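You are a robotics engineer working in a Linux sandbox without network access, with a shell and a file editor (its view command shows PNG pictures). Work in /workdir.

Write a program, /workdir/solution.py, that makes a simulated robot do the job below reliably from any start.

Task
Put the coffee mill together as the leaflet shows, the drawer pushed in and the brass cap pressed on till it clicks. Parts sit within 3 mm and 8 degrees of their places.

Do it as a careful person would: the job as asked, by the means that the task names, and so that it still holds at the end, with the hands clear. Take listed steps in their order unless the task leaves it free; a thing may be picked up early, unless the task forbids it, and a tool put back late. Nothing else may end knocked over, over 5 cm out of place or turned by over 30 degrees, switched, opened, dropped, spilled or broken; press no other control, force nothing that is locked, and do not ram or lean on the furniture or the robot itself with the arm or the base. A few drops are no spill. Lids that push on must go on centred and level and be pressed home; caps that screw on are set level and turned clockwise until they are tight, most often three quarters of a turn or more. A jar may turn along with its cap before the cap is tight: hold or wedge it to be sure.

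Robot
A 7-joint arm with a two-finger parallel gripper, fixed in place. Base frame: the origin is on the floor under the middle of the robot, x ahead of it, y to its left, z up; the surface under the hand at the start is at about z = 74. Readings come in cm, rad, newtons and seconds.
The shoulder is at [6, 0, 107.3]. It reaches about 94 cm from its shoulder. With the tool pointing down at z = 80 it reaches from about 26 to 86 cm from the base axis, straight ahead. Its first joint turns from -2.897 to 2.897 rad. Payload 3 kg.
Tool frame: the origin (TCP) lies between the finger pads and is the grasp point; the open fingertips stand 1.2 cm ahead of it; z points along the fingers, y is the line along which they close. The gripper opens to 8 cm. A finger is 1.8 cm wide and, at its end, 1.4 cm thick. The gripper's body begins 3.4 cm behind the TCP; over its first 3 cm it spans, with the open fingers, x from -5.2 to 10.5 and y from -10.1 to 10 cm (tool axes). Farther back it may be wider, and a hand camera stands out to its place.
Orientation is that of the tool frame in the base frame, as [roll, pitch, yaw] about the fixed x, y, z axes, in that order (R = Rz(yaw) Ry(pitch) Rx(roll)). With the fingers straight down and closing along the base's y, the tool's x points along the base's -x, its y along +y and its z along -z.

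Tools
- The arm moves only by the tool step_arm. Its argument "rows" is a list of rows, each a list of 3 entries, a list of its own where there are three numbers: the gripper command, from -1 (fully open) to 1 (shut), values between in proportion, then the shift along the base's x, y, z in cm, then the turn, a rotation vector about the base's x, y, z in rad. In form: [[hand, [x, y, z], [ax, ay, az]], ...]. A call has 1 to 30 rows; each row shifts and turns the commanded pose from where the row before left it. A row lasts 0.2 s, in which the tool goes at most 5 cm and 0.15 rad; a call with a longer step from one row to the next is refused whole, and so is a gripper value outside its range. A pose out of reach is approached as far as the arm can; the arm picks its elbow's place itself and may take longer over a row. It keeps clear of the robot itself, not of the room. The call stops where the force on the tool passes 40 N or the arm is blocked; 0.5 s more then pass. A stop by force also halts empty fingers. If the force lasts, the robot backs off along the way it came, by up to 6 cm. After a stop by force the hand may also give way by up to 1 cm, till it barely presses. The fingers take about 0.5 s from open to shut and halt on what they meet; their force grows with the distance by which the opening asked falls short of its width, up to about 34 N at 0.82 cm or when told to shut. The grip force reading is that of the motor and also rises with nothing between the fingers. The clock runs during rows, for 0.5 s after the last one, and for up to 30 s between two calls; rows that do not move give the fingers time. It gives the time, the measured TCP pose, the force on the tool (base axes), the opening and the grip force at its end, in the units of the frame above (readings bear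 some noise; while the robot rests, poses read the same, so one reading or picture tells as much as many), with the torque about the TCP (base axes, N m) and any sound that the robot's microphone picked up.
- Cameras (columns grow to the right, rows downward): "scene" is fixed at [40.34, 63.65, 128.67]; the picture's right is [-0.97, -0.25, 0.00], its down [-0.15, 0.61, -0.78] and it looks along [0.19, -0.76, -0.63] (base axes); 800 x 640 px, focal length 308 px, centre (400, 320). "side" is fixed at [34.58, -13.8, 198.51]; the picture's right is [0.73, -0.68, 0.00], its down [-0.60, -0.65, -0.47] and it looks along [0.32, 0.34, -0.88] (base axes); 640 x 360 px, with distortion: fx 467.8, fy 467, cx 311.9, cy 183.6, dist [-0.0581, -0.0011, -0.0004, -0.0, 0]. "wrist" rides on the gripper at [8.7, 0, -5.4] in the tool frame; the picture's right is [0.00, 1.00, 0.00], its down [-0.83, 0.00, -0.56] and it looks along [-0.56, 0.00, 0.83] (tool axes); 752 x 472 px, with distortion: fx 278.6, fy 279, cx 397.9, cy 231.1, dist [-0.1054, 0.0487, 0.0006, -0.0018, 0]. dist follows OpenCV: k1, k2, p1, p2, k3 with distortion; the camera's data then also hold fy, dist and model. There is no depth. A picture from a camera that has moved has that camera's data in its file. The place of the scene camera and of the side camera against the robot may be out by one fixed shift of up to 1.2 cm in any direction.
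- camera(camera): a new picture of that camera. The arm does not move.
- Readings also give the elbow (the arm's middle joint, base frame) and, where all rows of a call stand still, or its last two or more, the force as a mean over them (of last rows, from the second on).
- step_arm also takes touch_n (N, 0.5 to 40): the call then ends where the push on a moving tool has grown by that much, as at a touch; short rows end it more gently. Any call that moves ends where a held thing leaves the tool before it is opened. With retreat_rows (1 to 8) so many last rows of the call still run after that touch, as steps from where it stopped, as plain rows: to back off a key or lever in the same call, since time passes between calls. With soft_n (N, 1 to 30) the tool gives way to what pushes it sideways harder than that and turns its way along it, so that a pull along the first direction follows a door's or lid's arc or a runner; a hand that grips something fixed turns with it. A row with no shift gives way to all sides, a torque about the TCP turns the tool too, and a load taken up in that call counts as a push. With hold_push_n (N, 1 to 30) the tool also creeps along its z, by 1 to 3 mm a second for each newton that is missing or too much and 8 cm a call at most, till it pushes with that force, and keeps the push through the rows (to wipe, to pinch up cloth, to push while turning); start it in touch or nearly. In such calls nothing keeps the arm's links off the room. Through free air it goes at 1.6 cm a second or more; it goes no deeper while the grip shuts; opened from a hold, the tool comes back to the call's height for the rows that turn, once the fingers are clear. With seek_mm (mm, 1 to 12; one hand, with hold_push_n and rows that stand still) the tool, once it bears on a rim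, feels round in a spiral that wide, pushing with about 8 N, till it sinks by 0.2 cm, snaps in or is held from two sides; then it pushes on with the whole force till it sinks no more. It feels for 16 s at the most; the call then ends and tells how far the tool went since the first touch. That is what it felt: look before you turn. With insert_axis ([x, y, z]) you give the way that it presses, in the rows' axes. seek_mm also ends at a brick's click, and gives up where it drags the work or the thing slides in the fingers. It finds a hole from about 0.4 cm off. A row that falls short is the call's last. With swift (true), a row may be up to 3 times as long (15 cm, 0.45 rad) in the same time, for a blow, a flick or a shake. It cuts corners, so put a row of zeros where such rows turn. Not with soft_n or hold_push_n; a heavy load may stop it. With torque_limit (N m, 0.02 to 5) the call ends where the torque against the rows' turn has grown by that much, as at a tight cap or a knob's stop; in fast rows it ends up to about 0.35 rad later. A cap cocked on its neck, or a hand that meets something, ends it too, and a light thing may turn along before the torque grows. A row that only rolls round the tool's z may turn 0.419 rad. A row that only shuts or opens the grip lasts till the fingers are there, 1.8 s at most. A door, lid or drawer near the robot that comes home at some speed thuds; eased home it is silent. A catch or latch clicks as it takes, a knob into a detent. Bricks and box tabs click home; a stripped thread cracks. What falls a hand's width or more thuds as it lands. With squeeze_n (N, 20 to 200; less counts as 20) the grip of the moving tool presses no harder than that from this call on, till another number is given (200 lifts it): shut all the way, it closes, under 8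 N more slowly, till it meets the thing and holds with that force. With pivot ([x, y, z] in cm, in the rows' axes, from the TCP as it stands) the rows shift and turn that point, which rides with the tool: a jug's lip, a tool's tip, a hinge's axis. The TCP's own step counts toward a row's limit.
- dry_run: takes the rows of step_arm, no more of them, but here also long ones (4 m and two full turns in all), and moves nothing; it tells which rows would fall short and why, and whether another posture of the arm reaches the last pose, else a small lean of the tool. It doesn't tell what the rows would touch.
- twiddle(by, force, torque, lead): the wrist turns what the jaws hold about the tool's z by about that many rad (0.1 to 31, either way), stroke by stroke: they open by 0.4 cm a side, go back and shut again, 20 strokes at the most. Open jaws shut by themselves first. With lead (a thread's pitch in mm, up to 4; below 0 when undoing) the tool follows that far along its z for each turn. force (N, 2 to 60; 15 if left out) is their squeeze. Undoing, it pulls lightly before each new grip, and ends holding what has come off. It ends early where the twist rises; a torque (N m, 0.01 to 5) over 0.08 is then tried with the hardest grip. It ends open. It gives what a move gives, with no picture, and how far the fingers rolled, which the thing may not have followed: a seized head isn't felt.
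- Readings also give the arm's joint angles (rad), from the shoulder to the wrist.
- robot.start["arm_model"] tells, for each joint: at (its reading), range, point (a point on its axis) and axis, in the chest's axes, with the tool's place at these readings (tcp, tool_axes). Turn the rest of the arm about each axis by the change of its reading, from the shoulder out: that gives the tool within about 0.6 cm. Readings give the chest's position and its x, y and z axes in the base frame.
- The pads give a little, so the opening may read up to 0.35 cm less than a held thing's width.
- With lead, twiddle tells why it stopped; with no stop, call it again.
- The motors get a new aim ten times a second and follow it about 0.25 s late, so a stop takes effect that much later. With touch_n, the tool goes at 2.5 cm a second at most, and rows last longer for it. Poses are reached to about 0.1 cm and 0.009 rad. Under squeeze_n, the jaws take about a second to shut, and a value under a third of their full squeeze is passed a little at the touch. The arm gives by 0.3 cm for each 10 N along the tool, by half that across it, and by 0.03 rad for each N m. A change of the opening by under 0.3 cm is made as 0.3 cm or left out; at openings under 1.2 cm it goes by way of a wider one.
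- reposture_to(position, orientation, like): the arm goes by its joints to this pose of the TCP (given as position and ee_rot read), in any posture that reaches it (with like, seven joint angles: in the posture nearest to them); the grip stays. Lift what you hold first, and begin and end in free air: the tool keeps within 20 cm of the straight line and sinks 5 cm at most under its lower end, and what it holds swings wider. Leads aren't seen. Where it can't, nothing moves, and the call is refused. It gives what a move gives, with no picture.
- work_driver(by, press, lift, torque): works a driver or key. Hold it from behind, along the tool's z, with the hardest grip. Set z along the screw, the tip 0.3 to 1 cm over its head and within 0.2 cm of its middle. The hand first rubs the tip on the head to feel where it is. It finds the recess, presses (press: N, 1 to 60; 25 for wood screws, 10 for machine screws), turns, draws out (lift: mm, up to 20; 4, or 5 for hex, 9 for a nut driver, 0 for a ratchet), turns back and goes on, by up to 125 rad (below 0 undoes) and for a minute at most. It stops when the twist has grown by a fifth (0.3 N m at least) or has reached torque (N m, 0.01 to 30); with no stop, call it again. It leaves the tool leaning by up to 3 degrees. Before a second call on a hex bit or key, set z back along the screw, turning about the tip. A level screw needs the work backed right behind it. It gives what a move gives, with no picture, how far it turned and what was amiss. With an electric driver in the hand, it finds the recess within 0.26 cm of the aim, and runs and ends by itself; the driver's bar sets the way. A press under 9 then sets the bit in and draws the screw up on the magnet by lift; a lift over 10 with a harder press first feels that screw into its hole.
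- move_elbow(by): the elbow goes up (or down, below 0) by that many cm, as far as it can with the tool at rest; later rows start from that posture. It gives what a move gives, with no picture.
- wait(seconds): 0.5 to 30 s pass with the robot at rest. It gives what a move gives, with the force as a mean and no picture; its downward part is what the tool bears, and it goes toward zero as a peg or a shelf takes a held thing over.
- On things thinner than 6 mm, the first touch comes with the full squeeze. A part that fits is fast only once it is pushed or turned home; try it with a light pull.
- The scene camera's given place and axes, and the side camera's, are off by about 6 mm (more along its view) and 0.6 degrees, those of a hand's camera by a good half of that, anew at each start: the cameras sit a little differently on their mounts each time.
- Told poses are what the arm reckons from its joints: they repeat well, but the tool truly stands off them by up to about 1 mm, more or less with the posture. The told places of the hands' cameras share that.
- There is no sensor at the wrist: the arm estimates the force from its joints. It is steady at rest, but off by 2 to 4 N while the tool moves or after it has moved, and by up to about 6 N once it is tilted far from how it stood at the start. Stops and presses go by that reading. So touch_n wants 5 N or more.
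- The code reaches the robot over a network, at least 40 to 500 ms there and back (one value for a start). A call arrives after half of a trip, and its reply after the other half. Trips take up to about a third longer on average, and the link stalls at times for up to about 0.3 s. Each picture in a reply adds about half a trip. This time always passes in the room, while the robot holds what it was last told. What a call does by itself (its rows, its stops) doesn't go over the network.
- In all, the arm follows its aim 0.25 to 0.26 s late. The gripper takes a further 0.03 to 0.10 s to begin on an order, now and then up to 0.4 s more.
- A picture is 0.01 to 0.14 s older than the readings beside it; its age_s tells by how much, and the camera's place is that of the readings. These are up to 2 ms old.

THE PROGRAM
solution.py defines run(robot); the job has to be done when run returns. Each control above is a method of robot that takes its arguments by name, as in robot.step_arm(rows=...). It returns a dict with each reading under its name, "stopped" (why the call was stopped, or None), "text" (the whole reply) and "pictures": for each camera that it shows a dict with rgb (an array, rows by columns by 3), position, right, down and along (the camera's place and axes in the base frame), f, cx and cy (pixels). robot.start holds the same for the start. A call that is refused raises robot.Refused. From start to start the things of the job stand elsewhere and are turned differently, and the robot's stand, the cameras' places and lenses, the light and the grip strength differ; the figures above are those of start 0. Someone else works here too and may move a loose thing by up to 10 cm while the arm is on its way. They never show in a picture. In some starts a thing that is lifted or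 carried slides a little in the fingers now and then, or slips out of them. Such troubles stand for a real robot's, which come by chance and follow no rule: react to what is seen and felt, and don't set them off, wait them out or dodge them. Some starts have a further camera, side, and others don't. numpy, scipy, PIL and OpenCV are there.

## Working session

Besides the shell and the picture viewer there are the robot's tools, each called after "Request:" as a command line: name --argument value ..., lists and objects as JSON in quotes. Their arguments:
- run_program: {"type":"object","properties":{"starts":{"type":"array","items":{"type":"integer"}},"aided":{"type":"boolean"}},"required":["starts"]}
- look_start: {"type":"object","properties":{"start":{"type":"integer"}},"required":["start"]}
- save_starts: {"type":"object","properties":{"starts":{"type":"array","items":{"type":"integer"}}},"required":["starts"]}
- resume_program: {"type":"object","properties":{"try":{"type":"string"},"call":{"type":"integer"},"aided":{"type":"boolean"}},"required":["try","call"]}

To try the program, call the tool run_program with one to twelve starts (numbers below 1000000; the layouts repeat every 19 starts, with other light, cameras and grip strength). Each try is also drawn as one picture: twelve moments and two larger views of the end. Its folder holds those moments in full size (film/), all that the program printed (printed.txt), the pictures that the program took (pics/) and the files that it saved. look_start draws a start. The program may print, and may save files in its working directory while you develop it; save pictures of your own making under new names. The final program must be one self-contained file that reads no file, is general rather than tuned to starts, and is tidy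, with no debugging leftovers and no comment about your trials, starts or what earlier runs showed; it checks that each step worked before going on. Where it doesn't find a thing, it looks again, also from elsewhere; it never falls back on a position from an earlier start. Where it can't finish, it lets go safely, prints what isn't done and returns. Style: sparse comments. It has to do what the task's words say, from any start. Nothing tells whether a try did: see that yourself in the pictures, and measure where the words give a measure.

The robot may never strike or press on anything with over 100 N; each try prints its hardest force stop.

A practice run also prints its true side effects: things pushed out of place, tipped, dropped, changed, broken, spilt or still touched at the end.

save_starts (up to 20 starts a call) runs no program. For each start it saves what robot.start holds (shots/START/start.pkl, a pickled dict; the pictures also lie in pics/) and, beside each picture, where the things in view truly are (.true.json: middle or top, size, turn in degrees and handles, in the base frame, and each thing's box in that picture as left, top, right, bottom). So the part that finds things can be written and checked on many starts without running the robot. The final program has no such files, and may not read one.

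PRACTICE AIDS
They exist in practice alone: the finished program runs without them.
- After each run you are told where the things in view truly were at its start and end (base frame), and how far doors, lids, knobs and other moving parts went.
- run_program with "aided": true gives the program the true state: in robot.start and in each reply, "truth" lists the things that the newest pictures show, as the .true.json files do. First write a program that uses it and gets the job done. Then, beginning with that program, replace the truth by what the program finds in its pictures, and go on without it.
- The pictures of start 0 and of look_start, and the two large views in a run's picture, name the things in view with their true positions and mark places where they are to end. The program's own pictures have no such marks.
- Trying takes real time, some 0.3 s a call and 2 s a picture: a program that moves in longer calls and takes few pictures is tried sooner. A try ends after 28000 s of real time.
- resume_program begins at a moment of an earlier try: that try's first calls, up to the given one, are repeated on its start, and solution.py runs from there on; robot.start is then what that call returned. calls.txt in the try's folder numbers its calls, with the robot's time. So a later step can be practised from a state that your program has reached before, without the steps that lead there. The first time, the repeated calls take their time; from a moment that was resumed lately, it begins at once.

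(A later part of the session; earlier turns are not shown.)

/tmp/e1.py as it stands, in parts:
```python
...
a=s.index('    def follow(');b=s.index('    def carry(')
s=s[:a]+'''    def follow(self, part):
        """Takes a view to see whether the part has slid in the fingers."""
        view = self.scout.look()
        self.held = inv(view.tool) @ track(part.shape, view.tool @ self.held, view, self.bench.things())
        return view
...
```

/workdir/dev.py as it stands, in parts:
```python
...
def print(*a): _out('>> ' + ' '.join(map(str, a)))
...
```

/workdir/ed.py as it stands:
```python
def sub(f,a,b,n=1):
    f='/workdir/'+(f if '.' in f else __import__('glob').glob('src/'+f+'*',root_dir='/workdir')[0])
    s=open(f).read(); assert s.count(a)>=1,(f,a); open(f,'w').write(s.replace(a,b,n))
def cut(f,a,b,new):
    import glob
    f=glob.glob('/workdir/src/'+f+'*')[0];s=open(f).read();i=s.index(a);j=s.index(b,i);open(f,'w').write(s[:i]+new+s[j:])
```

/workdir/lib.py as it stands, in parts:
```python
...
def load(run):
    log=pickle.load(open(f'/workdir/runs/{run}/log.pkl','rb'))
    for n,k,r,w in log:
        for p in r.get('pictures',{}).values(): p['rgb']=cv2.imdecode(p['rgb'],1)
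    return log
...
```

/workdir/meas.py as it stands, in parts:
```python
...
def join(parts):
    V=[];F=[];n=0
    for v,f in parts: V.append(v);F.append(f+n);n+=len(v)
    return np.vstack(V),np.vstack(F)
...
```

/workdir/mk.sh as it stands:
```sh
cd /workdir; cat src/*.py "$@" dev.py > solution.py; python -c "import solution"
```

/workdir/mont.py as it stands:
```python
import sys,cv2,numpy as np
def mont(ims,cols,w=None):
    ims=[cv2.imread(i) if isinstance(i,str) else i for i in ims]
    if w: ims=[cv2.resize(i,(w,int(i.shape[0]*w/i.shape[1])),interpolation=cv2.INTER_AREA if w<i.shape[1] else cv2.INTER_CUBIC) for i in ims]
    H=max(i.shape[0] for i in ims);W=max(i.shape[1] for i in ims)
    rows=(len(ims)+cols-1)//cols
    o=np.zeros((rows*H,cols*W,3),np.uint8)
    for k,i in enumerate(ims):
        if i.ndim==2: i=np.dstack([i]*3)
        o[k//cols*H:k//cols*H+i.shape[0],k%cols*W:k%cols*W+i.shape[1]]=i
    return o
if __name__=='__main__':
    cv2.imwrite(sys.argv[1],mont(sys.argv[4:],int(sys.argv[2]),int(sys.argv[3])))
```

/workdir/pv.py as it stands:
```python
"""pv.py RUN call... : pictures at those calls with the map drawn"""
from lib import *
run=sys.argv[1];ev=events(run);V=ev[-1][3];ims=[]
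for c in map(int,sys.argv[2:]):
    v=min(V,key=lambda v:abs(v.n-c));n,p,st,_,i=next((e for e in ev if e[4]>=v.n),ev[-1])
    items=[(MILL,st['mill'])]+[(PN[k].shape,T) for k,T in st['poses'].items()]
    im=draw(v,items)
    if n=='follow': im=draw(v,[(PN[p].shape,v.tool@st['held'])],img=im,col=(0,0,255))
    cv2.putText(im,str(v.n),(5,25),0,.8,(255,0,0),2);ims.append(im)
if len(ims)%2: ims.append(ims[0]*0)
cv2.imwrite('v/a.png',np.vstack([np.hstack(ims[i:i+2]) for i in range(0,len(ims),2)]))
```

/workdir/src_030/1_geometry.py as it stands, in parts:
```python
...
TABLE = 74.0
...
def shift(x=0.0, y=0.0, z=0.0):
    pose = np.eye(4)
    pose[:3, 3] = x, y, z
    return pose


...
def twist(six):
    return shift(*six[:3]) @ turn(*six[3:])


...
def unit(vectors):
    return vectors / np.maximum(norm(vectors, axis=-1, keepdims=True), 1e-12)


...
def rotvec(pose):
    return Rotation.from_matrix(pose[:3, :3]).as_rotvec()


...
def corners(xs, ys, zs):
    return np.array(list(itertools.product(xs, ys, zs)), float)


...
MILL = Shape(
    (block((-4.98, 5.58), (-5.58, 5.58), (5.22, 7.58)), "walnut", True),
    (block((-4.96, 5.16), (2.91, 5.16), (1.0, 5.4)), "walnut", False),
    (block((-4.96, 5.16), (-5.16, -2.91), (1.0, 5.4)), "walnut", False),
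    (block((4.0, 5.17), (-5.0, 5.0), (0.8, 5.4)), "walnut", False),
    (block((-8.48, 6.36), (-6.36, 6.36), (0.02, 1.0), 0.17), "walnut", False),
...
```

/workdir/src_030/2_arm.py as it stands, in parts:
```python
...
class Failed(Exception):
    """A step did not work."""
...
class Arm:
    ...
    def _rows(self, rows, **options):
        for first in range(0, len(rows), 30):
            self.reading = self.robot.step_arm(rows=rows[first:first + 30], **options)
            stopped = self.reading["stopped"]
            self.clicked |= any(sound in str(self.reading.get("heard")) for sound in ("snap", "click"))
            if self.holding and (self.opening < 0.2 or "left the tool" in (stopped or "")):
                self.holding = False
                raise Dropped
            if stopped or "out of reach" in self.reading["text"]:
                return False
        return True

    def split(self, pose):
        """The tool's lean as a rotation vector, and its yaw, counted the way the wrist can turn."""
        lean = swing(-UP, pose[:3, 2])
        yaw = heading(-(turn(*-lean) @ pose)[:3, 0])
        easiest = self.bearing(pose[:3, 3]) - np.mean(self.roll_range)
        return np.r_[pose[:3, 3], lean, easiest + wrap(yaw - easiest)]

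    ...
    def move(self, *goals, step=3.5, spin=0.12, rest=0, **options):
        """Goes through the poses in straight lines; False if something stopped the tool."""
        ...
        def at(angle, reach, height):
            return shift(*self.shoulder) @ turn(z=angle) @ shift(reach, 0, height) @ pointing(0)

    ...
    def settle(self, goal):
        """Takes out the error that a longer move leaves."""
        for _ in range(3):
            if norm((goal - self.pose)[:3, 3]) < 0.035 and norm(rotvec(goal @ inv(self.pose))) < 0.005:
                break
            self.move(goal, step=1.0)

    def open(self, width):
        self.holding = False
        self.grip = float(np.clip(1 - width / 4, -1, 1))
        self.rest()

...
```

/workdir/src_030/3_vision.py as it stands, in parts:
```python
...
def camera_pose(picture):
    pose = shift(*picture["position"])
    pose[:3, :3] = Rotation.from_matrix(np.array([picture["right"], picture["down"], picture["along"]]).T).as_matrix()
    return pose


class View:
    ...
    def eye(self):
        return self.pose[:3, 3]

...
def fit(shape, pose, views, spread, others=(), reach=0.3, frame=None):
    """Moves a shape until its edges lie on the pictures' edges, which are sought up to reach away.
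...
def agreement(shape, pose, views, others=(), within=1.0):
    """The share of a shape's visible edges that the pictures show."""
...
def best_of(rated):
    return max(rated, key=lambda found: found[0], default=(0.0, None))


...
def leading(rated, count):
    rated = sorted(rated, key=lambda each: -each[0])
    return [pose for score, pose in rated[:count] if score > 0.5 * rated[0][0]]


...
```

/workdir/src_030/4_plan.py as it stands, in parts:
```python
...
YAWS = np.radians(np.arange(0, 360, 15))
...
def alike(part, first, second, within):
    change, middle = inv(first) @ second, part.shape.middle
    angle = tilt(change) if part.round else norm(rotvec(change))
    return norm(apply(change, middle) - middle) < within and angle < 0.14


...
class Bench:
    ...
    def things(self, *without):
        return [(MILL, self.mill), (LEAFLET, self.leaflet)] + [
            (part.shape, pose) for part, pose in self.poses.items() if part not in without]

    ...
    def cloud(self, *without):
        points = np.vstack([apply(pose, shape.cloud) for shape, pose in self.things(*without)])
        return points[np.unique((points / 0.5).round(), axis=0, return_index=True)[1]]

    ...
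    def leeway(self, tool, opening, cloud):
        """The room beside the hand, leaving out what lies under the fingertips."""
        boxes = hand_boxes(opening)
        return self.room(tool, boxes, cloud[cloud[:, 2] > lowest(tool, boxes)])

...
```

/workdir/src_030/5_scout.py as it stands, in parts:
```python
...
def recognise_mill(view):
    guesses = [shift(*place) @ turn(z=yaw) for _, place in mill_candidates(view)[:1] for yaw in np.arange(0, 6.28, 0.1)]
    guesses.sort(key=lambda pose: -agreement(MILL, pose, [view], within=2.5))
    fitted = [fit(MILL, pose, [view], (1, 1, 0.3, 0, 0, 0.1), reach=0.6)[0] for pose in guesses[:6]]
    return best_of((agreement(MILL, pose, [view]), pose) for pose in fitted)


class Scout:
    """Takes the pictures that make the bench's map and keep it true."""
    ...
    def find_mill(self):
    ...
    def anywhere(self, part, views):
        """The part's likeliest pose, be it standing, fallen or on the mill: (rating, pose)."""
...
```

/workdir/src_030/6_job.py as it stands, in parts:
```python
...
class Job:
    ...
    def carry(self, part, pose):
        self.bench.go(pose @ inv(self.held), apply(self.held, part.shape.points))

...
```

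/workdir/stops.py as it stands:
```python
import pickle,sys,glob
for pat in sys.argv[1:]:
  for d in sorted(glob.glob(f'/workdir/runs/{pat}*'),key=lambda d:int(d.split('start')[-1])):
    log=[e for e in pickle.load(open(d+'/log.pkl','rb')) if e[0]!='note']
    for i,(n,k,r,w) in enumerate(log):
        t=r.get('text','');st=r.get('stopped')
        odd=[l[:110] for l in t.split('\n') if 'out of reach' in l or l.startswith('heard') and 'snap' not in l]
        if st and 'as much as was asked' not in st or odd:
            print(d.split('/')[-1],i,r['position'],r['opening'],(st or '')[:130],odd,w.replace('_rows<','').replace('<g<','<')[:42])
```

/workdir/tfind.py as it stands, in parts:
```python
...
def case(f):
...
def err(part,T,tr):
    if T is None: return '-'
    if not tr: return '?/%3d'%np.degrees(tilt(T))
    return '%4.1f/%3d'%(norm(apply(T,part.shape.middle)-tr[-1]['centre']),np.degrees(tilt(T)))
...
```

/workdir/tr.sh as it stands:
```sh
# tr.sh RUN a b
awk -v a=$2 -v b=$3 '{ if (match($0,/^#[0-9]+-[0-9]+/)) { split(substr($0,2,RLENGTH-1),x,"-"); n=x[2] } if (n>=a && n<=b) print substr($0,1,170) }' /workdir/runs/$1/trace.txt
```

Request:
run_program --starts '[1003,1008]' --aided true

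```text
start 1003: the program ran to its end; ended at 749 s after 301 calls; force stops 0; side effects: none; picture: runs/031_start1003/film.png
truly, at the start (base frame, cm): mill drawer middle [52.7, 53.3, 76.0], turned 102.0 degrees; ring burr middle [72.9, 42.3, 75.3], turned 80.0 degrees; burr shaft middle [42.2, 42.2, 79.5], turned -57.0 degrees; brass hopper middle [83.6, 8.5, 76.3], turned -57.0 degrees; copper cover middle [53.3, 15.9, 75.0], turned 53.0 degrees; black collar middle [83.3, 22.1, 74.6], turned 23.0 degrees; crank middle [69.2, 30.0, 75.5], turned -60.0 degrees; brass cap middle [74.5, 21.3, 74.9], turned 8.0 degrees
truly, at the end (base frame, cm): mill drawer middle [52.7, 53.3, 76.0], turned 102.0 degrees; ring burr middle [72.9, 42.3, 75.3], turned 80.0 degrees; burr shaft middle [42.2, 42.2, 79.5], turned -57.0 degrees; brass hopper middle [83.6, 8.5, 76.3], turned -57.0 degrees; copper cover middle [53.3, 15.9, 75.0], turned 53.0 degrees; black collar middle [83.3, 22.1, 74.6], turned 23.0 degrees; crank middle [69.2, 30.0, 75.5], turned -60.0 degrees; brass cap middle [74.5, 21.3, 74.9], turned 8.0 degrees; leaflet middle [84.8, 54.3, 87.3], turned -52.0 degrees
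cut | cpu 271

start 1008: the program ran to its end; ended at 669 s after 301 calls; force stops 0; side effects: mill collar is still touched; picture: runs/031_start1008/film.png
truly, at the start (base frame, cm): mill drawer middle [39.1, 64.2, 76.0], turned -125.0 degrees; ring burr middle [30.5, 60.3, 75.3], turned 2.0 degrees; burr shaft middle [33.7, 54.9, 79.5], turned -62.0 degrees; brass hopper middle [34.5, 33.0, 76.3], turned 174.0 degrees; copper cover middle [51.7, 24.7, 75.0], turned -66.0 degrees; black collar middle [58.9, 51.3, 74.6], turned 50.0 degrees; crank middle [69.6, 23.1, 75.5], turned 175.0 degrees; brass cap middle [59.2, 44.0, 74.9], turned -69.0 degrees
truly, at the end (base frame, cm): mill drawer middle [44.8, 46.4, 77.0], turned -45.0 degrees; ring burr middle [46.3, 47.8, 81.4], turned -3.0 degrees; burr shaft middle [46.3, 47.7, 85.6], turned -58.0 degrees; brass hopper middle [46.3, 47.8, 83.9], turned 162.0 degrees; copper cover middle [46.3, 47.8, 86.6], turned -72.0 degrees; black collar middle [46.3, 47.8, 88.3], turned 77.0 degrees; crank middle [69.6, 23.1, 75.5], turned 175.0 degrees; brass cap middle [59.2, 44.0, 74.9], turned -69.0 degrees; leaflet middle [66.1, 74.9, 87.3], turned -51.0 degrees
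drawer | ring burr | burr shaft | hopper | cover! | cover | collar! | cut | cpu 88
```

```bash
cd /workdir && python summ.py 031; python stops.py 031 | cut -c1-250
```

```text
031_start1003 FIND(cover -16.7,-12.3,1.1/0)@22 FIND(crank 3.5,-13.5,1.5/0)@81 FIND(cap 1.4,-23.7,0.5/0)@139 FIND(burr shaft -7.1,15.8,3.6/10)@197 | (crank)
031_start1008 | (hopper) | (drawer) SLID0.92@53 | drawer i6:0.01 r.46 | ring i15:-0.03 r.53 | shaft i5:0.06 r.44 | hopper i5:-0.06 r.34 | cover FIND(cover -12.4,-19.8,1.1/0)@201 | cover i6:-0.04 r.46 | collar FIND(collar 8.4,-5.0,0.6/0)@260 | collar
031_start1003 92 [69.17, 29.53, 87.51] 8.01  ['out of reach, approached as far as the arm can: row 1'] raise_elbow<travel<go<look_from<find<__ini
031_start1003 217 [62.87, 39.77, 97.01] 8.01  ['out of reach, approached as far as the arm can: row 1'] raise_elbow<travel<go<look_from<find<__ini
031_start1008 96 [30.46, 60.28, 84.93] 8.0  ['out of reach, approached as far as the arm can: row 1'] raise_elbow<travel<go<pick<handle<install<
031_start1008 200 [50.72, 28.17, 82.47] 1.33 stopped in row 4: the held thing left the tool; the commanded pose is now the measured one [] move<travel<go<carry<stack<handle<install<
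031_start1008 259 [53.78, 49.8, 89.62] 0.0 stopped in row 8: the held thing left the tool; the commanded pose is now the measured one ['heard: thud'] move<travel<go<carry<stack<handle<install<
```

```bash
cd /workdir && sh tr.sh 031_start1003 0 45 | cut -c1-130; python pv.py 031_start1003 7 12 17 22
```

```text
#0-4 find_mill() -> ([56.91 36.01 74.00|0.0 0.0 45.0] V)
#22-22 on_table(cover ..) -> (0.25 [53.32 15.29 74.00|0.0 0.0 3.0])
#22-22 on_table(drawer ..) -> (0.32 [48.65 51.88 74.00|0.0 0.0 12.0])
#22-22 on_table(hopper ..) -> (0.31 [83.49 8.01 74.00|0.0 0.0 2.4])
#22-22 on_table(ring burr ..) -> (0.31 [72.84 41.70 74.00|0.0 0.0 -1.5])
#22-22 on_table(crank ..) -> (0.22 [67.11 33.11 74.00|0.0 0.0 -62.0])
#22-22 on_table(collar ..) -> (0.39 [83.30 21.61 73.97|0.0 0.0 0.5])
#22-22 on_table(cap ..) -> (0.23 [74.40 20.72 74.00|0.0 0.0 1.8])
#22-22 on_table(burr shaft ..) -> (0.26 [42.13 41.63 74.00|0.0 0.0 -3.4])
#32-32 on_table(cover (V V V) 0) -> (0.25 [52.73 15.68 74.00|0.0 0.0 3.1])
#32-32 on_table(cover (V V V) 180) -> (0.18 [52.75 15.63 76.10|180.0 0.0 179.4])
#32-32 fallen(cover (V V V)) -> (0.23 [53.93 15.75 75.22|180.0 16.9 30.2])
#43-43 on_table(cover (V V V) 0) -> (0.23 [53.81 16.07 74.00|0.0 0.0 -5.3])
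#43-43 on_table(cover (V V V) 180) -> (0.16 [52.68 15.88 76.10|180.0 0.0 177.3])
#43-43 fallen(cover (V V V)) -> (0.25 [52.78 15.73 73.76|0.0 0.0 151.5])
```

View /workdir/v/a.png

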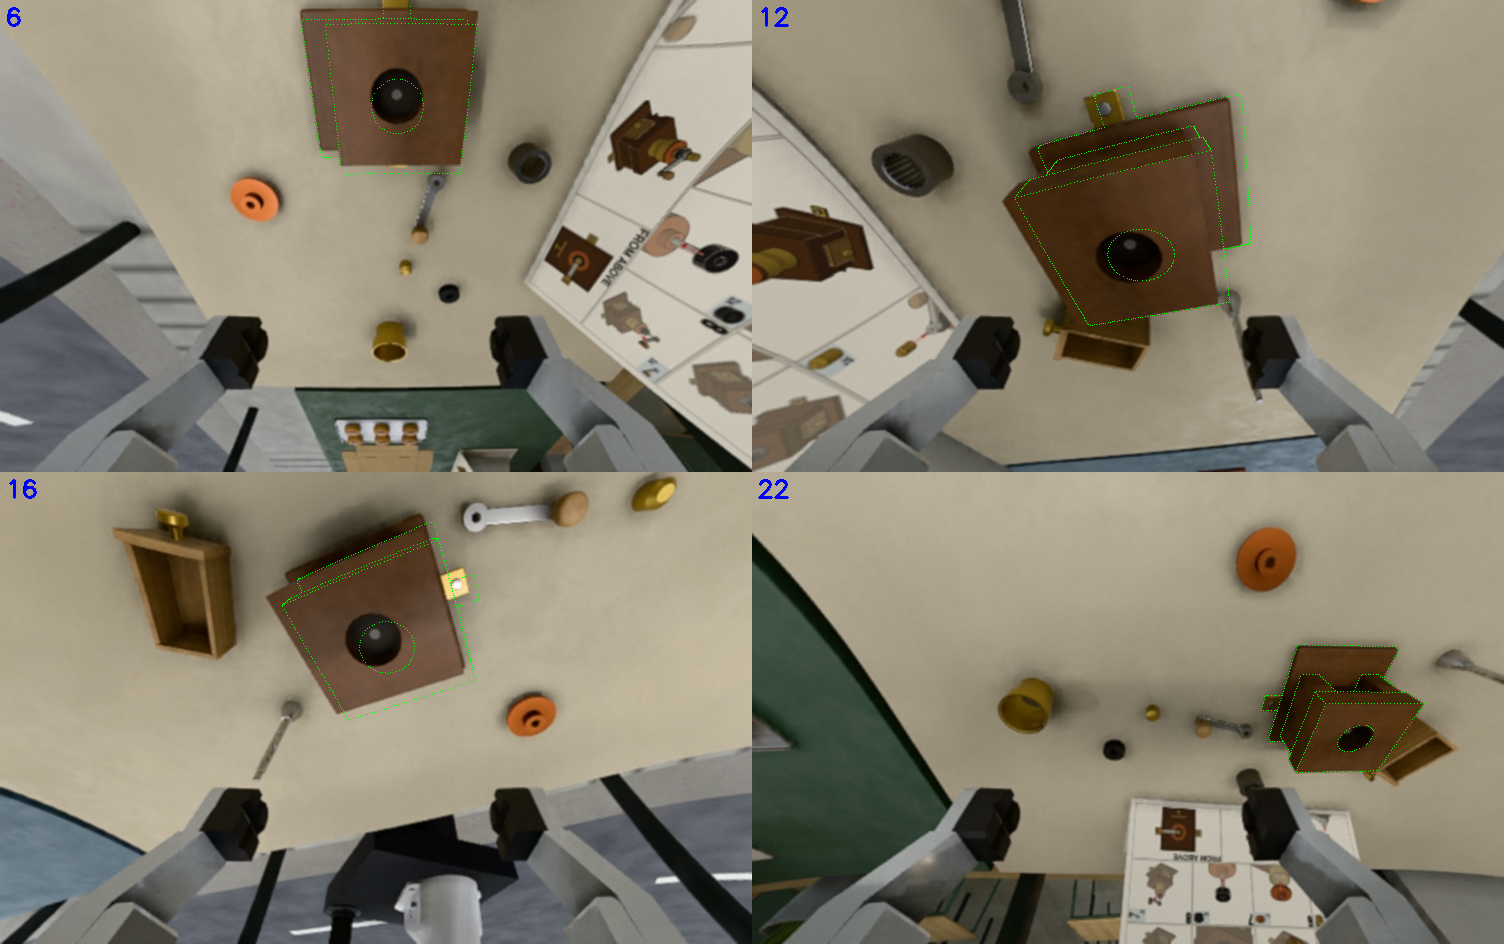

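```bash
cd /workdir && python - <<'E'
from ed import sub, cut
cut('5','        for reach in (0.7, 0.2):\n            mill, correction','    def rating','''        return views

    def remount(self, views, mount):
        self.mount = mount
        for view in views:
            view.pose = view.told @ mount

    def calibrate(self, mill, views):
        """Fits the mill's pose and the camera's mounting together; the mill is given as the first view shows it."""
        guesses, fits = [], []
        for offset in corners(np.arange(-2, 2.1, 0.4), np.arange(-2, 2.1, 0.4), [0]):
            self.remount(views, self.to_tool @ shift(*offset) @ inv(self.to_tool))
            pose = views[0].pose @ inv(views[0].told) @ mill
            guesses.append((agreement(MILL, pose, views, within=4), (pose, self.mount)))
        for pose, mount in leading(guesses, 4):
            self.remount(views, mount)
            for reach in (0.7, 0.7, 0.2):
                pose, correction = fit(MILL, pose, views, (1, 1, 0.03, 0, 0, 0.1) + MOUNTING, reach=reach)
                self.remount(views, self.mount @ correction)
            fits.append((agreement(MILL, pose, views), (pose, self.mount)))
        score, (mill, mount) = best_of(fits)
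        self.remount(views, mount)
        return score, mill

''')
E
cat > tcal.py <<'E'
from lib import *
import time
MOUNTING=(0.4,)*3+(0.01,)*3
import lib; lib.MOUNTING=MOUNTING
rng=np.random.default_rng(int(sys.argv[1]))
for pat in sys.argv[2:]:
  for d in sorted(glob.glob(f'runs/{pat}*/log.pkl')):
    log=pickle.load(open(d,'rb'));st=next(k[2] for n,k,r,w in log if n=='note');log=[e for e in log if 'survey' in e[3] or 'find_mill' in e[3] or e[0]=='start']
    P=[r['pictures']['wrist'] for n,k,r,w in log if 'wrist' in r.get('pictures',{})]
    for p in P: p['rgb']=cv2.imdecode(p['rgb'],1)
    r=log[0][2];T=shift(*r['position']);T[:3,:3]=Rotation.from_euler('xyz',r['ee_rot']).as_matrix()
    out=[];ref=None
    for trial in range(3):
        V=[View(p,np.eye(4),camera_pose(p)@inv(camera_pose(P[0]))@T,8.0) for p in P[-9:]]
        E=np.eye(4) if ref is None else ref[1]@twist(np.r_[unit(rng.normal(size=3))*1.4,unit(rng.normal(size=3))*.02])
        for v in V: v.told=v.pose=v.told@E
        sc=Scout.__new__(Scout);sc.to_tool=inv(camera_pose(P[0])@E)@T;sc.mount=np.eye(4)
        s0,M=recognise_mill(V[0]);M=shift(z=TABLE-M[2,3])@M;t=time.time()
        s,M=sc.calibrate(M,V)
        if ref is None: ref=M,sc.mount;out.append('%.2f %.2f mount %s %.1f° old %.2f %.0fs'%(s0,s,sc.mount[:3,3].round(2),np.degrees(norm(rotvec(sc.mount))),norm((M-st['mill'])[:3,3]),time.time()-t))
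        else: out.append('%.2f %.2f e %.2f %.2f'%(s0,s,norm((M-ref[0])[:3,3]),norm((E@sc.mount-ref[1])[:3,3])))
    print(d.split('/')[1],' | '.join(out),flush=True)
E
export OMP_NUM_THREADS=1; (timeout 560 python tcal.py 1 031 024 > /tmp/a.txt 2>&1 & timeout 560 python tcal.py 2 025 > /tmp/b.txt 2>&1; wait); cat /tmp/a.txt /tmp/b.txt
```

```text
031_start1003 0.79 0.84 mount [0.74 0.2  0.71] 0.4° old 0.59 8s | 0.77 0.84 e 0.01 0.01 | 0.79 0.84 e 0.01 0.01
031_start1008 0.82 0.85 mount [0.12 0.22 0.53] 0.3° old 0.00 8s | 0.79 0.85 e 0.01 0.00 | 0.78 0.85 e 0.00 0.00
024_start10 0.81 0.85 mount [ 0.06  0.27 -0.1 ] 0.5° old 0.00 8s | 0.78 0.85 e 0.00 0.00 | 0.76 0.85 e 0.00 0.00
024_start2 0.78 0.86 mount [ 0.09  0.23 -0.02] 0.6° old 0.00 8s | 0.76 0.86 e 0.00 0.00 | 0.79 0.86 e 0.00 0.00
024_start4 0.88 0.82 mount [0.15 0.2  0.07] 0.2° old 0.00 8s | 0.83 0.82 e 0.00 0.00 | 0.82 0.82 e 0.01 0.01
024_start8 0.78 0.80 mount [ 0.13  0.01 -0.95] 0.5° old 0.00 7s | 0.74 0.80 e 0.01 0.01 | 0.79 0.80 e 0.01 0.01
025_start0 0.81 0.84 mount [0.5  0.32 0.15] 0.3° old 0.00 8s | 0.75 0.84 e 0.01 0.01 | 0.77 0.84 e 0.00 0.00
025_start12 0.85 0.87 mount [0.3  0.19 0.33] 0.3° old 0.00 8s | 0.86 0.87 e 0.01 0.01 | 0.81 0.88 e 0.01 0.01
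025_start13 0.78 0.88 mount [ 0.28  0.29 -0.3 ] 0.4° old 0.00 8s | 0.79 0.88 e 0.01 0.01 | 0.74 0.88 e 0.01 0.01
025_start16 0.83 0.82 mount [-0.07 -0.05  0.08] 0.3° old 0.00 8s | 0.82 0.82 e 0.01 0.01 | 0.82 0.82 e 0.00 0.00
025_start4 0.89 0.83 mount [0.17 0.2  0.07] 0.2° old 0.00 8s | 0.80 0.82 e 0.00 0.00 | 0.85 0.83 e 0.00 0.01
025_start5 0.85 0.86 mount [-0.16  0.   -0.02] 0.4° old 0.00 8s | 0.84 0.86 e 0.00 0.00 | 0.83 0.86 e 0.01 0.01
025_start6 0.81 0.88 mount [ 0.16 -0.02  0.93] 0.4° old 0.01 7s | 0.81 0.88 e 0.01 0.01 | 0.80 0.88 e 0.00 0.00
```

```bash
cd /workdir && python - <<'E'
from ed import sub, cut
sub('5','''        mill, views = self.survey(*self.find_mill())
''','''        mill, views = self.measure_mill()
''')
sub('5','''    def survey(self, mill, first):
        """Views from all round give both the mill's pose and the camera's mounting."""
        arm, views = self.arm, [first]
''','''    def measure_mill(self):
        for _ in range(3):
            self.mount = np.eye(4)
            mill, first = self.find_mill()
            views = [first] + self.survey(mill)
            score, mill = self.calibrate(mill, views)
            if score > 0.6:
                return mill, views
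        raise Failed("the views of the mill do not agree")

    def survey(self, mill):
        """Views from all round the mill."""
        arm, views = self.arm, []
''')
sub('3','''ANYHOW = (1, 1, 1, 0.3, 0.3, 0.3)
''','''ANYHOW = (1, 1, 1, 0.3, 0.3, 0.3)
MOUNTING = (0.4, 0.4, 0.4, 0.01, 0.01, 0.01)
''')
E
cat mont.py; ls runs/030_start1008/pics | grep png | tr '\n' ' ' | sed 's/_wrist.png//g'; awk '{d=$2-p; p=$2; if (d>12) printf "%s(%d) ", $1, d}' runs/030_start1008/calls.txt
```

```text
import sys,cv2,numpy as np
def mont(ims,cols,w=None):
    ims=[cv2.imread(i) if isinstance(i,str) else i for i in ims]
    if w: ims=[cv2.resize(i,(w,int(i.shape[0]*w/i.shape[1])),interpolation=cv2.INTER_AREA if w<i.shape[1] else cv2.INTER_CUBIC) for i in ims]
    H=max(i.shape[0] for i in ims);W=max(i.shape[1] for i in ims)
    rows=(len(ims)+cols-1)//cols
    o=np.zeros((rows*H,cols*W,3),np.uint8)
    for k,i in enumerate(ims):
        if i.ndim==2: i=np.dstack([i]*3)
        o[k//cols*H:k//cols*H+i.shape[0],k%cols*W:k%cols*W+i.shape[1]]=i
    return o
if __name__=='__main__':
    cv2.imwrite(sys.argv[1],mont(sys.argv[4:],int(sys.argv[2]),int(sys.argv[3])))
000_scene.png 000_side.png 000 002 004 007 010 012 015 017 020 024 028 033 036 044 055 058 066 078 080 093 097 100 104 108 113 118 121 126 130 133 138 143 147 151 155 160 163 166 170 174 178 182 188 199 204 208 213 219 224 228 237 240 243 246 250 254 258 262 264 274 281 294 299 302 304 313 319 324 328 332 334 343 348 354 358 364 366 372 377 383 387 391 393 402 407 412 416 420 422 432 437 442 446 450 452 462 466 476 480 485 487 496 501 507 511 523 527 23(18) 80(30) 91(28) 117(33) 128(32) 141(33) 152(32) 212(26) 223(25) 
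```

```bash
cd /workdir && python - <<'E'
from mont import *
ims=[]
for n in (44,55,58,66,78,80,93,97,104,108,113,118,121,126,130,133):
    i=cv2.imread(f'runs/030_start1008/pics/{n:03d}_wrist.png');cv2.putText(i,str(n),(5,45),0,1.6,(255,0,0),3);ims.append(i)
cv2.imwrite('v/a.png',mont(ims,4,400))
E
sed -n 45,82p runs/030_start1008/calls.txt | tr '\n' ';' | sed 's/step_arm/s/g; s/ s / /g'
```

```text
45 103.6 camera;46 105.2 s;47 107.6 s;48 110.7 s;49 113.5 s;50 116.8 s;51 117.4 camera;52 119.9 s;53 123.2 s;54 124.9 s;55 126.7 s;56 130.1 s;57 133.1 s;58 136.0 s;59 137.4 s;60 137.9 camera;61 142.4 s;62 142.9 camera;63 144.4 s;64 145.8 s;65 147.1 s;66 149.8 s;67 153.2 s;68 156.4 s;69 157.3 s;70 158.7 s;71 162.1 s;72 163.9 s;73 164.4 camera;74 168.4 s;75 169.8 s;76 170.3 camera;77 174.1 s;78 175.6 s;79 176.2 camera;80 206.9 s;81 208.4 s;82 208.8 camera;
```

View /workdir/v/a.png

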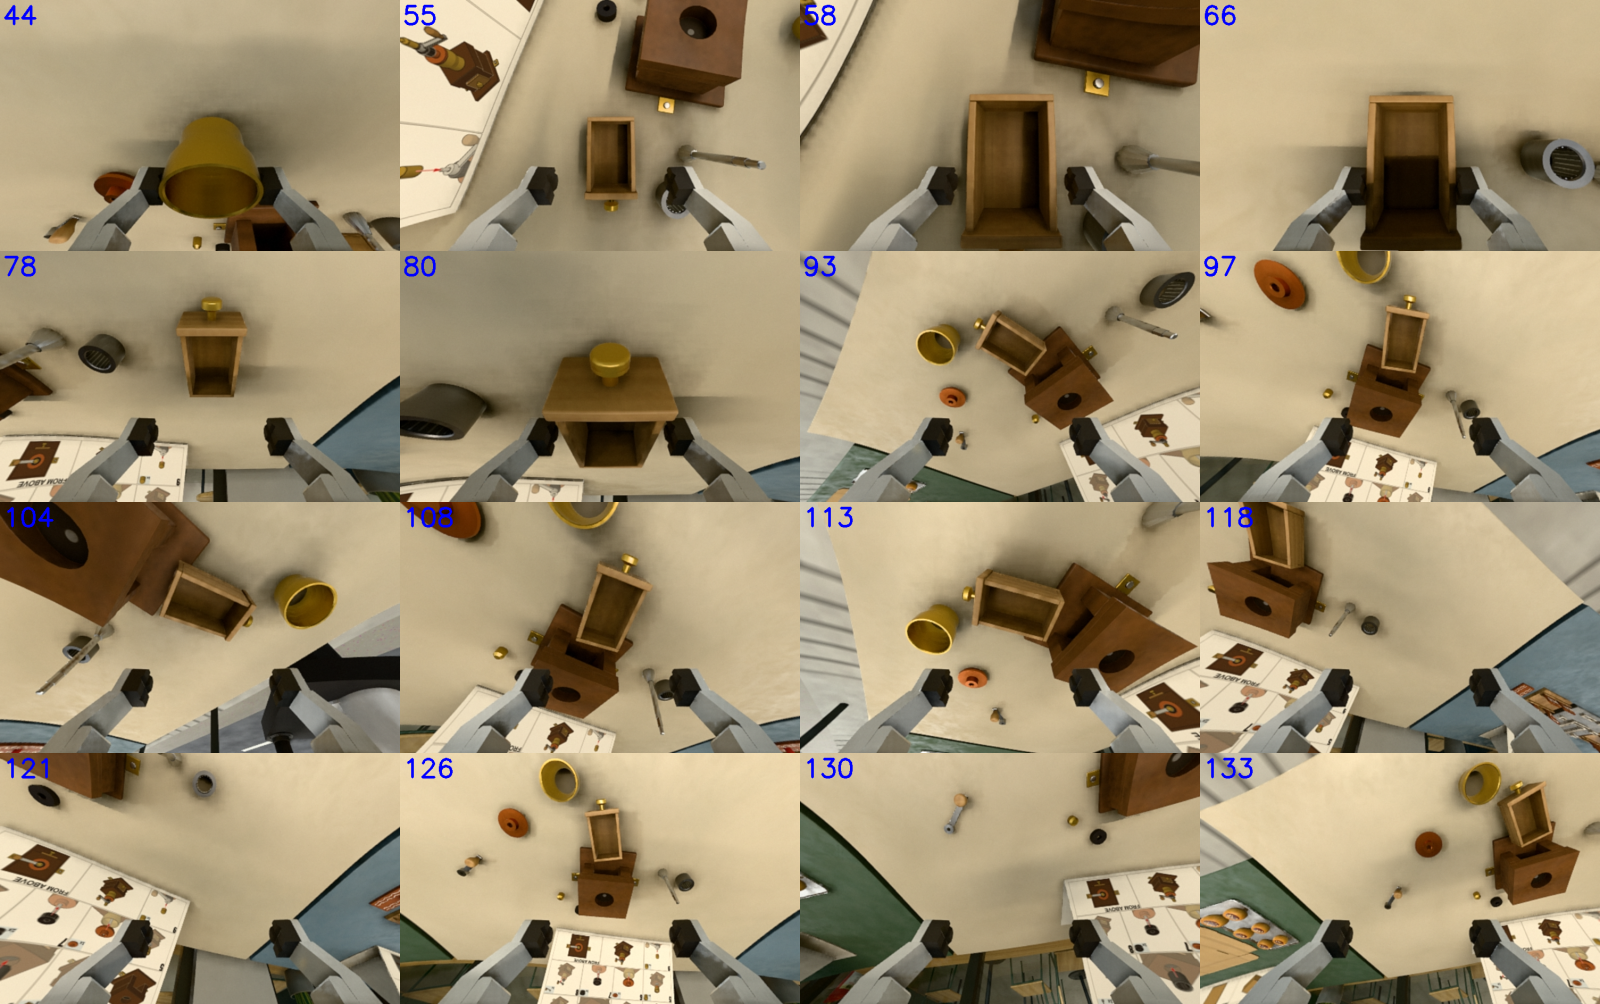

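```bash
cd /workdir && python - <<'E'
from mont import *
ims=[]
for n in (155,160,178,182,188,199,204,208,213,219,224,228,237,240,243,262):
    i=cv2.imread(f'runs/030_start1008/pics/{n:03d}_wrist.png');cv2.putText(i,str(n),(5,45),0,1.6,(255,0,0),3);ims.append(i)
cv2.imwrite('v/a.png',mont(ims,4,400))
E
sed -n 150,205p runs/030_start1008/calls.txt | tr '\n' ';' | sed 's/step_arm/s/g; s/ s / /g'
```

```text
150 455.8 s;151 456.2 camera;152 488.8 s;153 491.2 s;154 492.7 s;155 496.9 s;156 497.4 camera;157 499.1 s;158 500.3 s;159 502.9 s;160 506.4 s;161 509.5 s;162 512.6 s;163 514.6 move_elbow;164 516.8 s;165 518.2 s;166 518.6 camera;167 521.8 s;168 523.1 s;169 524.3 s;170 526.0 s;171 526.4 camera;172 529.0 s;173 530.2 s;174 531.8 s;175 532.2 camera;176 534.8 s;177 536.1 s;178 537.3 s;179 539.5 s;180 540.0 camera;181 542.6 s;182 543.9 s;183 545.0 s;184 546.6 s;185 547.1 camera;186 550.1 s;187 552.1 s;188 553.5 s;189 555.1 s;190 555.5 camera;191 559.4 s;192 562.4 s;193 565.4 s;194 565.9 camera;195 569.1 s;196 570.6 s;197 572.5 s;198 576.0 s;199 579.0 s;200 581.9 s;201 583.3 s;202 583.8 camera;203 586.8 s;204 588.4 s;205 588.9 camera;
```

View /workdir/v/a.png

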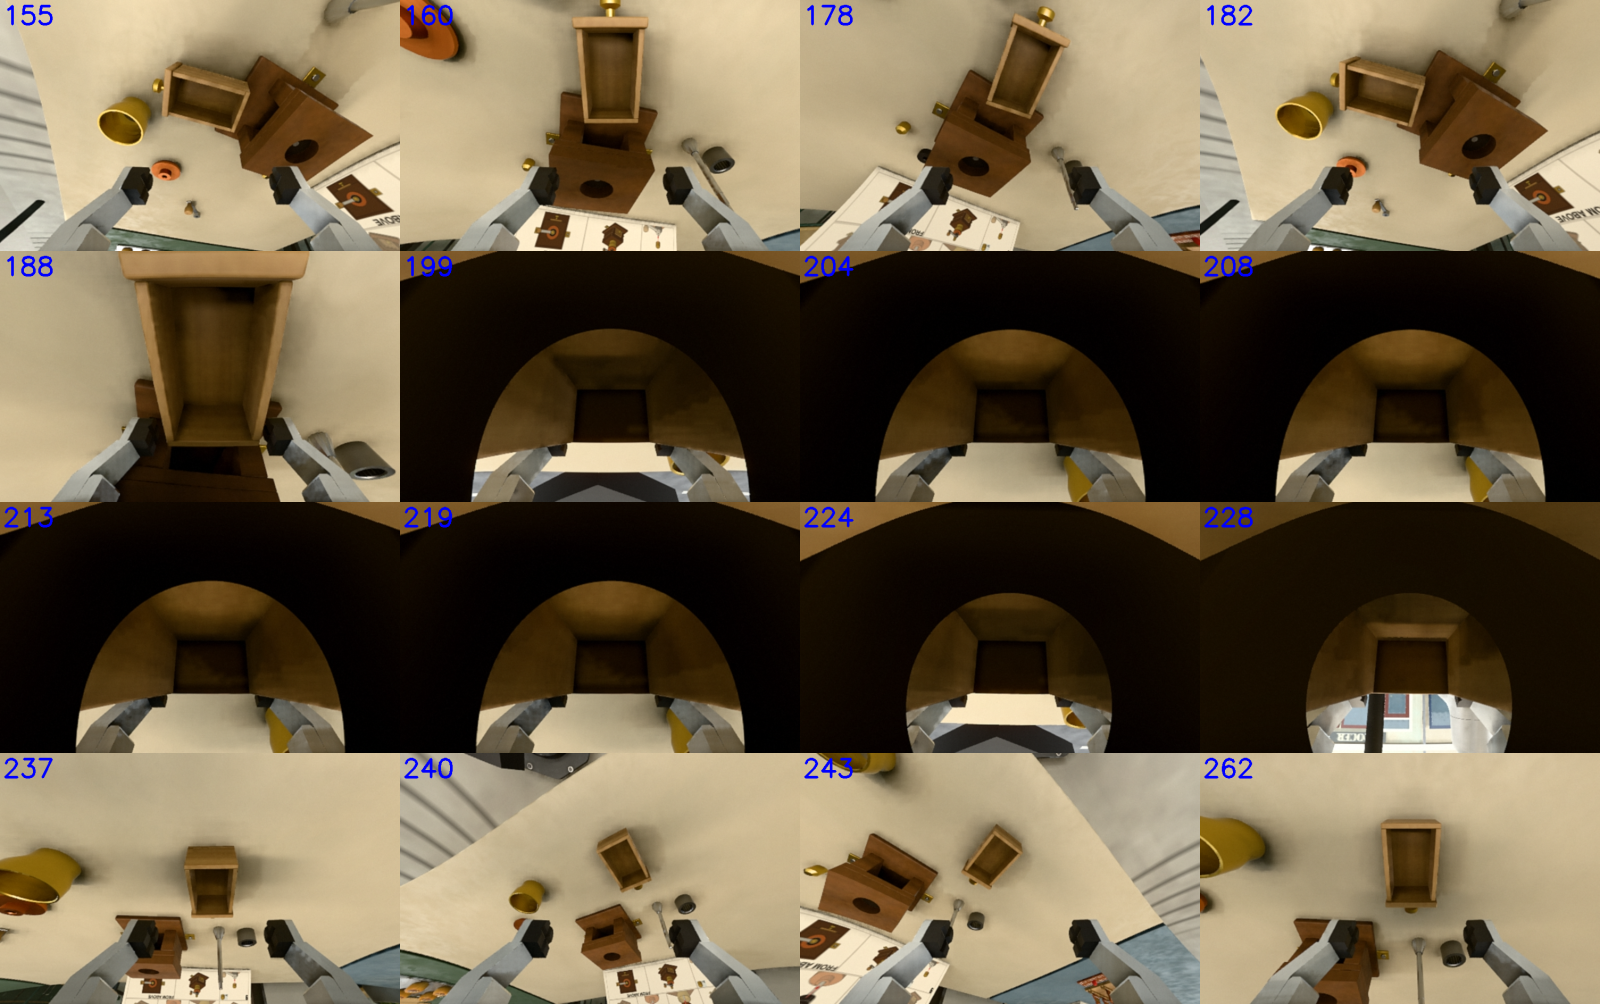

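```bash
cd /workdir && cat runs/030_start1008/pics/093_wrist.json | cut -c1-500; cat > t18.py <<'E'
from lib import *
log=pickle.load(open('runs/031_start1008/log.pkl','rb'))
st=[k for n,k,r,w in log if n=='note' and k[0]=='pick' and k[1]=='drawer'][-1][2]
r=log[0][2];T=shift(*r['position']);T[:3,:3]=Rotation.from_euler('xyz',r['ee_rot']).as_matrix();tt=inv(camera_pose(r['pictures']['wrist']))@T
for ns in ((93,97,100),(104,108,113)):
    pics=[]
    for n in ns:
        j=json.load(open(f'runs/030_start1008/pics/{n:03d}_wrist.json'));p=dict(r['pictures']['wrist']);p.update({k:j[k] for k in p if k in j})
        p['rgb']=cv2.imencode('.png',cv2.imread(f'runs/030_start1008/pics/{n:03d}_wrist.png')[...,::-1])[1];pics.append((p,camera_pose(p)@tt,8.0))
    pickle.dump(('drawer',st,pics,[]),open(f'v/finds/030_start1008_{ns[0]:04d}.pkl','wb'))
E
python t18.py; cat > t19.py <<'E'
from tfind import *
for pat in sys.argv[1:]:
  for f in sorted(glob.glob(f'v/finds/{pat}*')):
    sc,part,V,tr=case(f);t=time.time();s,T=sc.anywhere(part,V);R=inv(sc.bench.mill)@T
    print(f[8:-4],part,'%.2f'%s,err(part,T,tr),R[:3,3].round(1),Rotation.from_matrix(R[:3,:3]).as_euler('xyz',True).round(),'agr %.2f %.0fs'%(agreement(part.shape,T,V,sc.bench.things(part)),time.time()-t),flush=True)
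E
python t19.py 030
```

```text
{"position": [28.05, 38.14, 99.25], "right": [0.0124, 0.9999, -0.0006], "down": [0.8265, -0.0099, 0.5629], "along": [0.5628, -0.0075, -0.8266], "f": 278.6, "cx": 397.9, "cy": 231.1, "fy": 279.0, "dist": [-0.1054, 0.0487, 0.0006, -0.0018, 0], "model": "radial", "age_s": 0.039}
030_start1008_0093 drawer 0.30 ?/  0 [-5.6  0.6  1. ] [   0.    0. -167.] agr 0.27 29s
030_start1008_0104 drawer 0.38 ?/  0 [-15.8  -1.7   0.5] [ 0.  0. 13.] agr 0.38 29s
```

```bash
cd /workdir && python - <<'E'
from ed import sub, cut
sub('4','    if axis[2] > 0.99:\n','    if axis[2] > (0.99 if part.round else 0.999):\n')
sub('5','''    tips = [(roll, 0) for roll in YAWS[::2]]
''','''    tips = [(roll, 0) for roll in YAWS[::2]] + [(0, 0.13), (0, -0.13), (0.2, 0), (-0.2, 0)]
''')
sub('5','shift(z=0.3) @ guess','shift(z=0.5) @ guess')
sub('2','''        """Takes out the error that a longer move leaves."""
        for _ in range(3):
            if norm((goal - self.pose)[:3, 3]) < 0.035 and norm(rotvec(goal @ inv(self.pose))) < 0.005:
                break
            self.move(goal, step=1.0)
''','''        """Goes exactly to a pose close by; False if something is in the way."""
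        for _ in range(3):
            if norm((goal - self.pose)[:3, 3]) < 0.035 and norm(rotvec(goal @ inv(self.pose))) < 0.005:
                break
            if not self.move(goal, step=0.5, spin=0.05, touch_n=12) and norm(self.reading["contact_force"]) > 10:
                return False
        return True
''')
sub('6','''            if alike(part, pose, bench.poses[part], 0.5):
                arm.settle(grasp.at(pose))
                arm.holding''','''            if alike(part, pose, bench.poses[part], 0.5) and arm.settle(grasp.at(pose)):
                arm.holding''')
sub('6','''            if bench.leeway(shift(*-0.25 * way) @ aim, arm.opening, bench.cloud()) < 0.1:
                break
            arm.settle(shift(*-run * way) @ aim)
''','''            cramped = bench.leeway(shift(*-0.25 * way) @ aim, arm.opening, bench.cloud()) < 0.1
            if cramped or not arm.settle(shift(*-run * way) @ aim):
                break
''')
sub('6','''    def carry(self, part, pose):
''','''    def carry(self, part, pose):
        if not self.arm.move(shift(z=1.5) @ self.arm.pose, step=0.5, touch_n=15):
            raise Failed(f"the {part} is caught")
''')
E
python t19.py 030; grep -l . /dev/null; python - <<'E'
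import pickle,glob,numpy as np
# force left after touch stops
F=[]
for d in sorted(glob.glob('/workdir/runs/02[45]*/log.pkl'))[:8]:
    for n,k,r,w in pickle.load(open(d,'rb')):
        if n=='step_arm' and 'touch_n' in k and r['stopped']: F.append((k['touch_n'],round(float(np.linalg.norm(r['contact_force'])))))
for t in sorted({f[0] for f in F}): print(t,sorted(f[1] for f in F if f[0]==t))
E
```

```text
030_start1008_0093 drawer 0.58 ?/  7 [-16.1  -1.8   0. ] [ 0. -7. 13.] agr 0.92 34s
030_start1008_0104 drawer 0.56 ?/  7 [-16.1  -1.8   0.1] [ 0. -7. 13.] agr 0.90 32s
6.0 [1, 1, 1, 1, 1, 1, 1, 1, 2, 2, 2, 2, 2, 2, 2, 2, 2, 2, 2, 2, 2, 2, 2, 2, 2, 2, 2, 2, 2, 2, 2, 2, 2, 2, 3, 3, 3, 3, 3, 3, 3, 3, 3, 3, 3, 3, 3, 3, 3, 3, 3, 4, 4, 4, 4, 4, 4, 4, 4, 4, 4, 5]
10 [1, 1, 2, 3, 3, 3, 4]
14 [0, 1, 1, 3, 4]
22 [4]
```

```bash
cd /workdir && python - <<'E'
from ed import sub, cut
sub('2','''            if not self.move(goal, step=0.5, spin=0.05, touch_n=12) and norm(self.reading["contact_force"]) > 10:
                return False
''','''            self.move(goal, step=0.5, spin=0.05, touch_n=15)
            if self.reading["stopped"]:
                return False
''')
E
export OMP_NUM_THREADS=1; python - <<'E'
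import glob,pickle
L=[f[8:-4] for f in sorted(glob.glob('v/finds/*')) if pickle.load(open(f,'rb'))[0] in('drawer','crank')]
print(len(L));open('/tmp/l1','w').write(' '.join(L[0::4]));open('/tmp/l2','w').write(' '.join(L[1::4]))
E
(timeout 570 python t19.py $(cat /tmp/l1) > /tmp/a.txt 2>&1 & timeout 570 python t19.py $(cat /tmp/l2) > /tmp/b.txt 2>&1; wait); cat /tmp/a.txt /tmp/b.txt | sed 's/  */ /g'
```

```text
82
023_start8_0070 drawer 0.71 0.1/ 0 [-5.5 30.6 0. ] [ 0. 0. -180.] agr 0.93 24s
025_start12_0062 drawer 0.70 0.1/ 0 [-2.6 35.1 0. ] [0. 0. 3.] agr 0.93 21s
026_start11_0098 drawer 0.66 0.1/ 0 [-17.9 4.3 0. ] [ 0. 0. -17.] agr 0.92 35s
026_start14_0109 drawer 0.71 0.1/ 0 [-17.6 -0.3 0. ] [ 0. 0. 22.] agr 0.93 34s
026_start15_0097 drawer 0.73 0.1/ 0 [-2. 10.1 0. ] [ 0. 0. 76.] agr 0.91 33s
026_start15_0711 crank 0.46 0.1/ 76 [ -6. -16.3 1. ] [ 76. 3. -75.] agr 0.83 23s
026_start15_0769 crank 0.29 1.5/133 [ -5.8 -15.6 1.3] [133. 1. -75.] agr 0.62 34s
026_start15_0831 crank 0.40 0.1/ 76 [ -6. -16.3 1. ] [ 77. 3. -75.] agr 0.73 59s
026_start15_0889 crank 0.40 0.1/ 77 [ -6. -16.3 1. ] [ 77. 3. -75.] agr 0.73 57s
026_start18_0123 drawer 0.48 0.0/ 0 [-4.4 6.3 7.6] [ 0. 0. -36.] agr 0.93 66s
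026_start18_0180 drawer 0.47 0.0/ 0 [-4.4 6.3 7.5] [ 0. 0. -36.] agr 0.92 67s
026_start1_0091 drawer 0.72 0.2/ 0 [ 4.3 17.5 0. ] [ 0. 0. -76.] agr 0.94 31s
026_start3_0095 drawer 0.68 0.2/ 0 [-10.9 13.9 0. ] [ 0. 0. 55.] agr 0.92 30s
026_start7_0119 drawer 0.71 0.1/ 0 [10.8 16.3 0. ] [ 0. 0. 141.] agr 0.91 27s
023_start8_0082 drawer 0.67 0.1/ 0 [-5.5 30.6 0. ] [ 0. 0. -180.] agr 0.87 20s
025_start12_0073 drawer 0.62 0.1/ 0 [-2.5 35.1 0. ] [0. 0. 3.] agr 0.90 21s
026_start11_0109 drawer 0.71 0.1/ 0 [-17.9 4.2 0. ] [ 0. 0. -17.] agr 0.91 32s
026_start14_0120 drawer 0.72 0.1/ 0 [-17.6 -0.3 0. ] [ 0. 0. 21.] agr 0.93 34s
026_start15_0108 drawer 0.67 0.1/ 0 [-2. 10.1 0. ] [ 0. 0. 76.] agr 0.90 35s
026_start15_0722 crank 0.31 0.1/ 79 [ -5.9 -16.3 0.9] [ 79. 2. -76.] agr 0.64 20s
026_start15_0780 crank 0.31 0.1/ 76 [ -6. -16.3 0.9] [ 77. 3. -75.] agr 0.66 21s
026_start15_0843 crank 0.32 0.2/ 79 [ -5.9 -16.3 0.8] [ 79. 1. -75.] agr 0.65 21s
026_start15_0901 crank 0.32 0.2/ 76 [ -6. -16.2 0.9] [ 77. 3. -75.] agr 0.66 20s
026_start18_0134 drawer 0.42 0.1/ 0 [-4.4 6.2 7.6] [ 0. 0. -36.] agr 0.82 51s
026_start18_0191 drawer 0.40 0.0/ 0 [-4.4 6.3 7.6] [ 0. 0. -36.] agr 0.79 50s
026_start1_0102 drawer 0.68 0.2/ 0 [ 4.3 17.5 0. ] [ 0. 0. -76.] agr 0.94 29s
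026_start3_0106 drawer 0.66 0.2/ 0 [-10.8 13.8 0. ] [ 0. 0. 55.] agr 0.90 30s
026_start7_0130 drawer 0.67 0.1/ 0 [10.8 16.4 0. ] [ 0. 0. 141.] agr 0.89 27s
026_start9_0126 drawer 0.65 0.1/ 0 [-11.1 24.8 0. ] [ 0. 0. -110.] agr 0.91 25s
026_start9_0701 crank 0.45 0.1/ 0 [-12.2 -23.2 0. ] [ 0. 0. 158.] agr 0.83 18s
026_start9_0772 crank 0.34 0.1/ 74 [ -9.1 -15.5 1. ] [ 75. 3. -176.] agr 0.66 20s
026_start9_0832 crank 0.45 0.1/ 0 [-14.5 -6.1 0. ] [ 0. 0. 177.] agr 0.83 20s
027_start16_0434 crank 0.37 0.1/ 76 [ -8.1 -13.8 1. ] [-76. 3. 20.] agr 0.67 28s
027_start5_0425 crank 0.45 0.1/ 0 [ -7.3 -33. 0. ] [ 0. 0. 150.] agr 0.78 16s
```

```bash
cd /workdir && sh mk.sh
```

```text
(no output)
```

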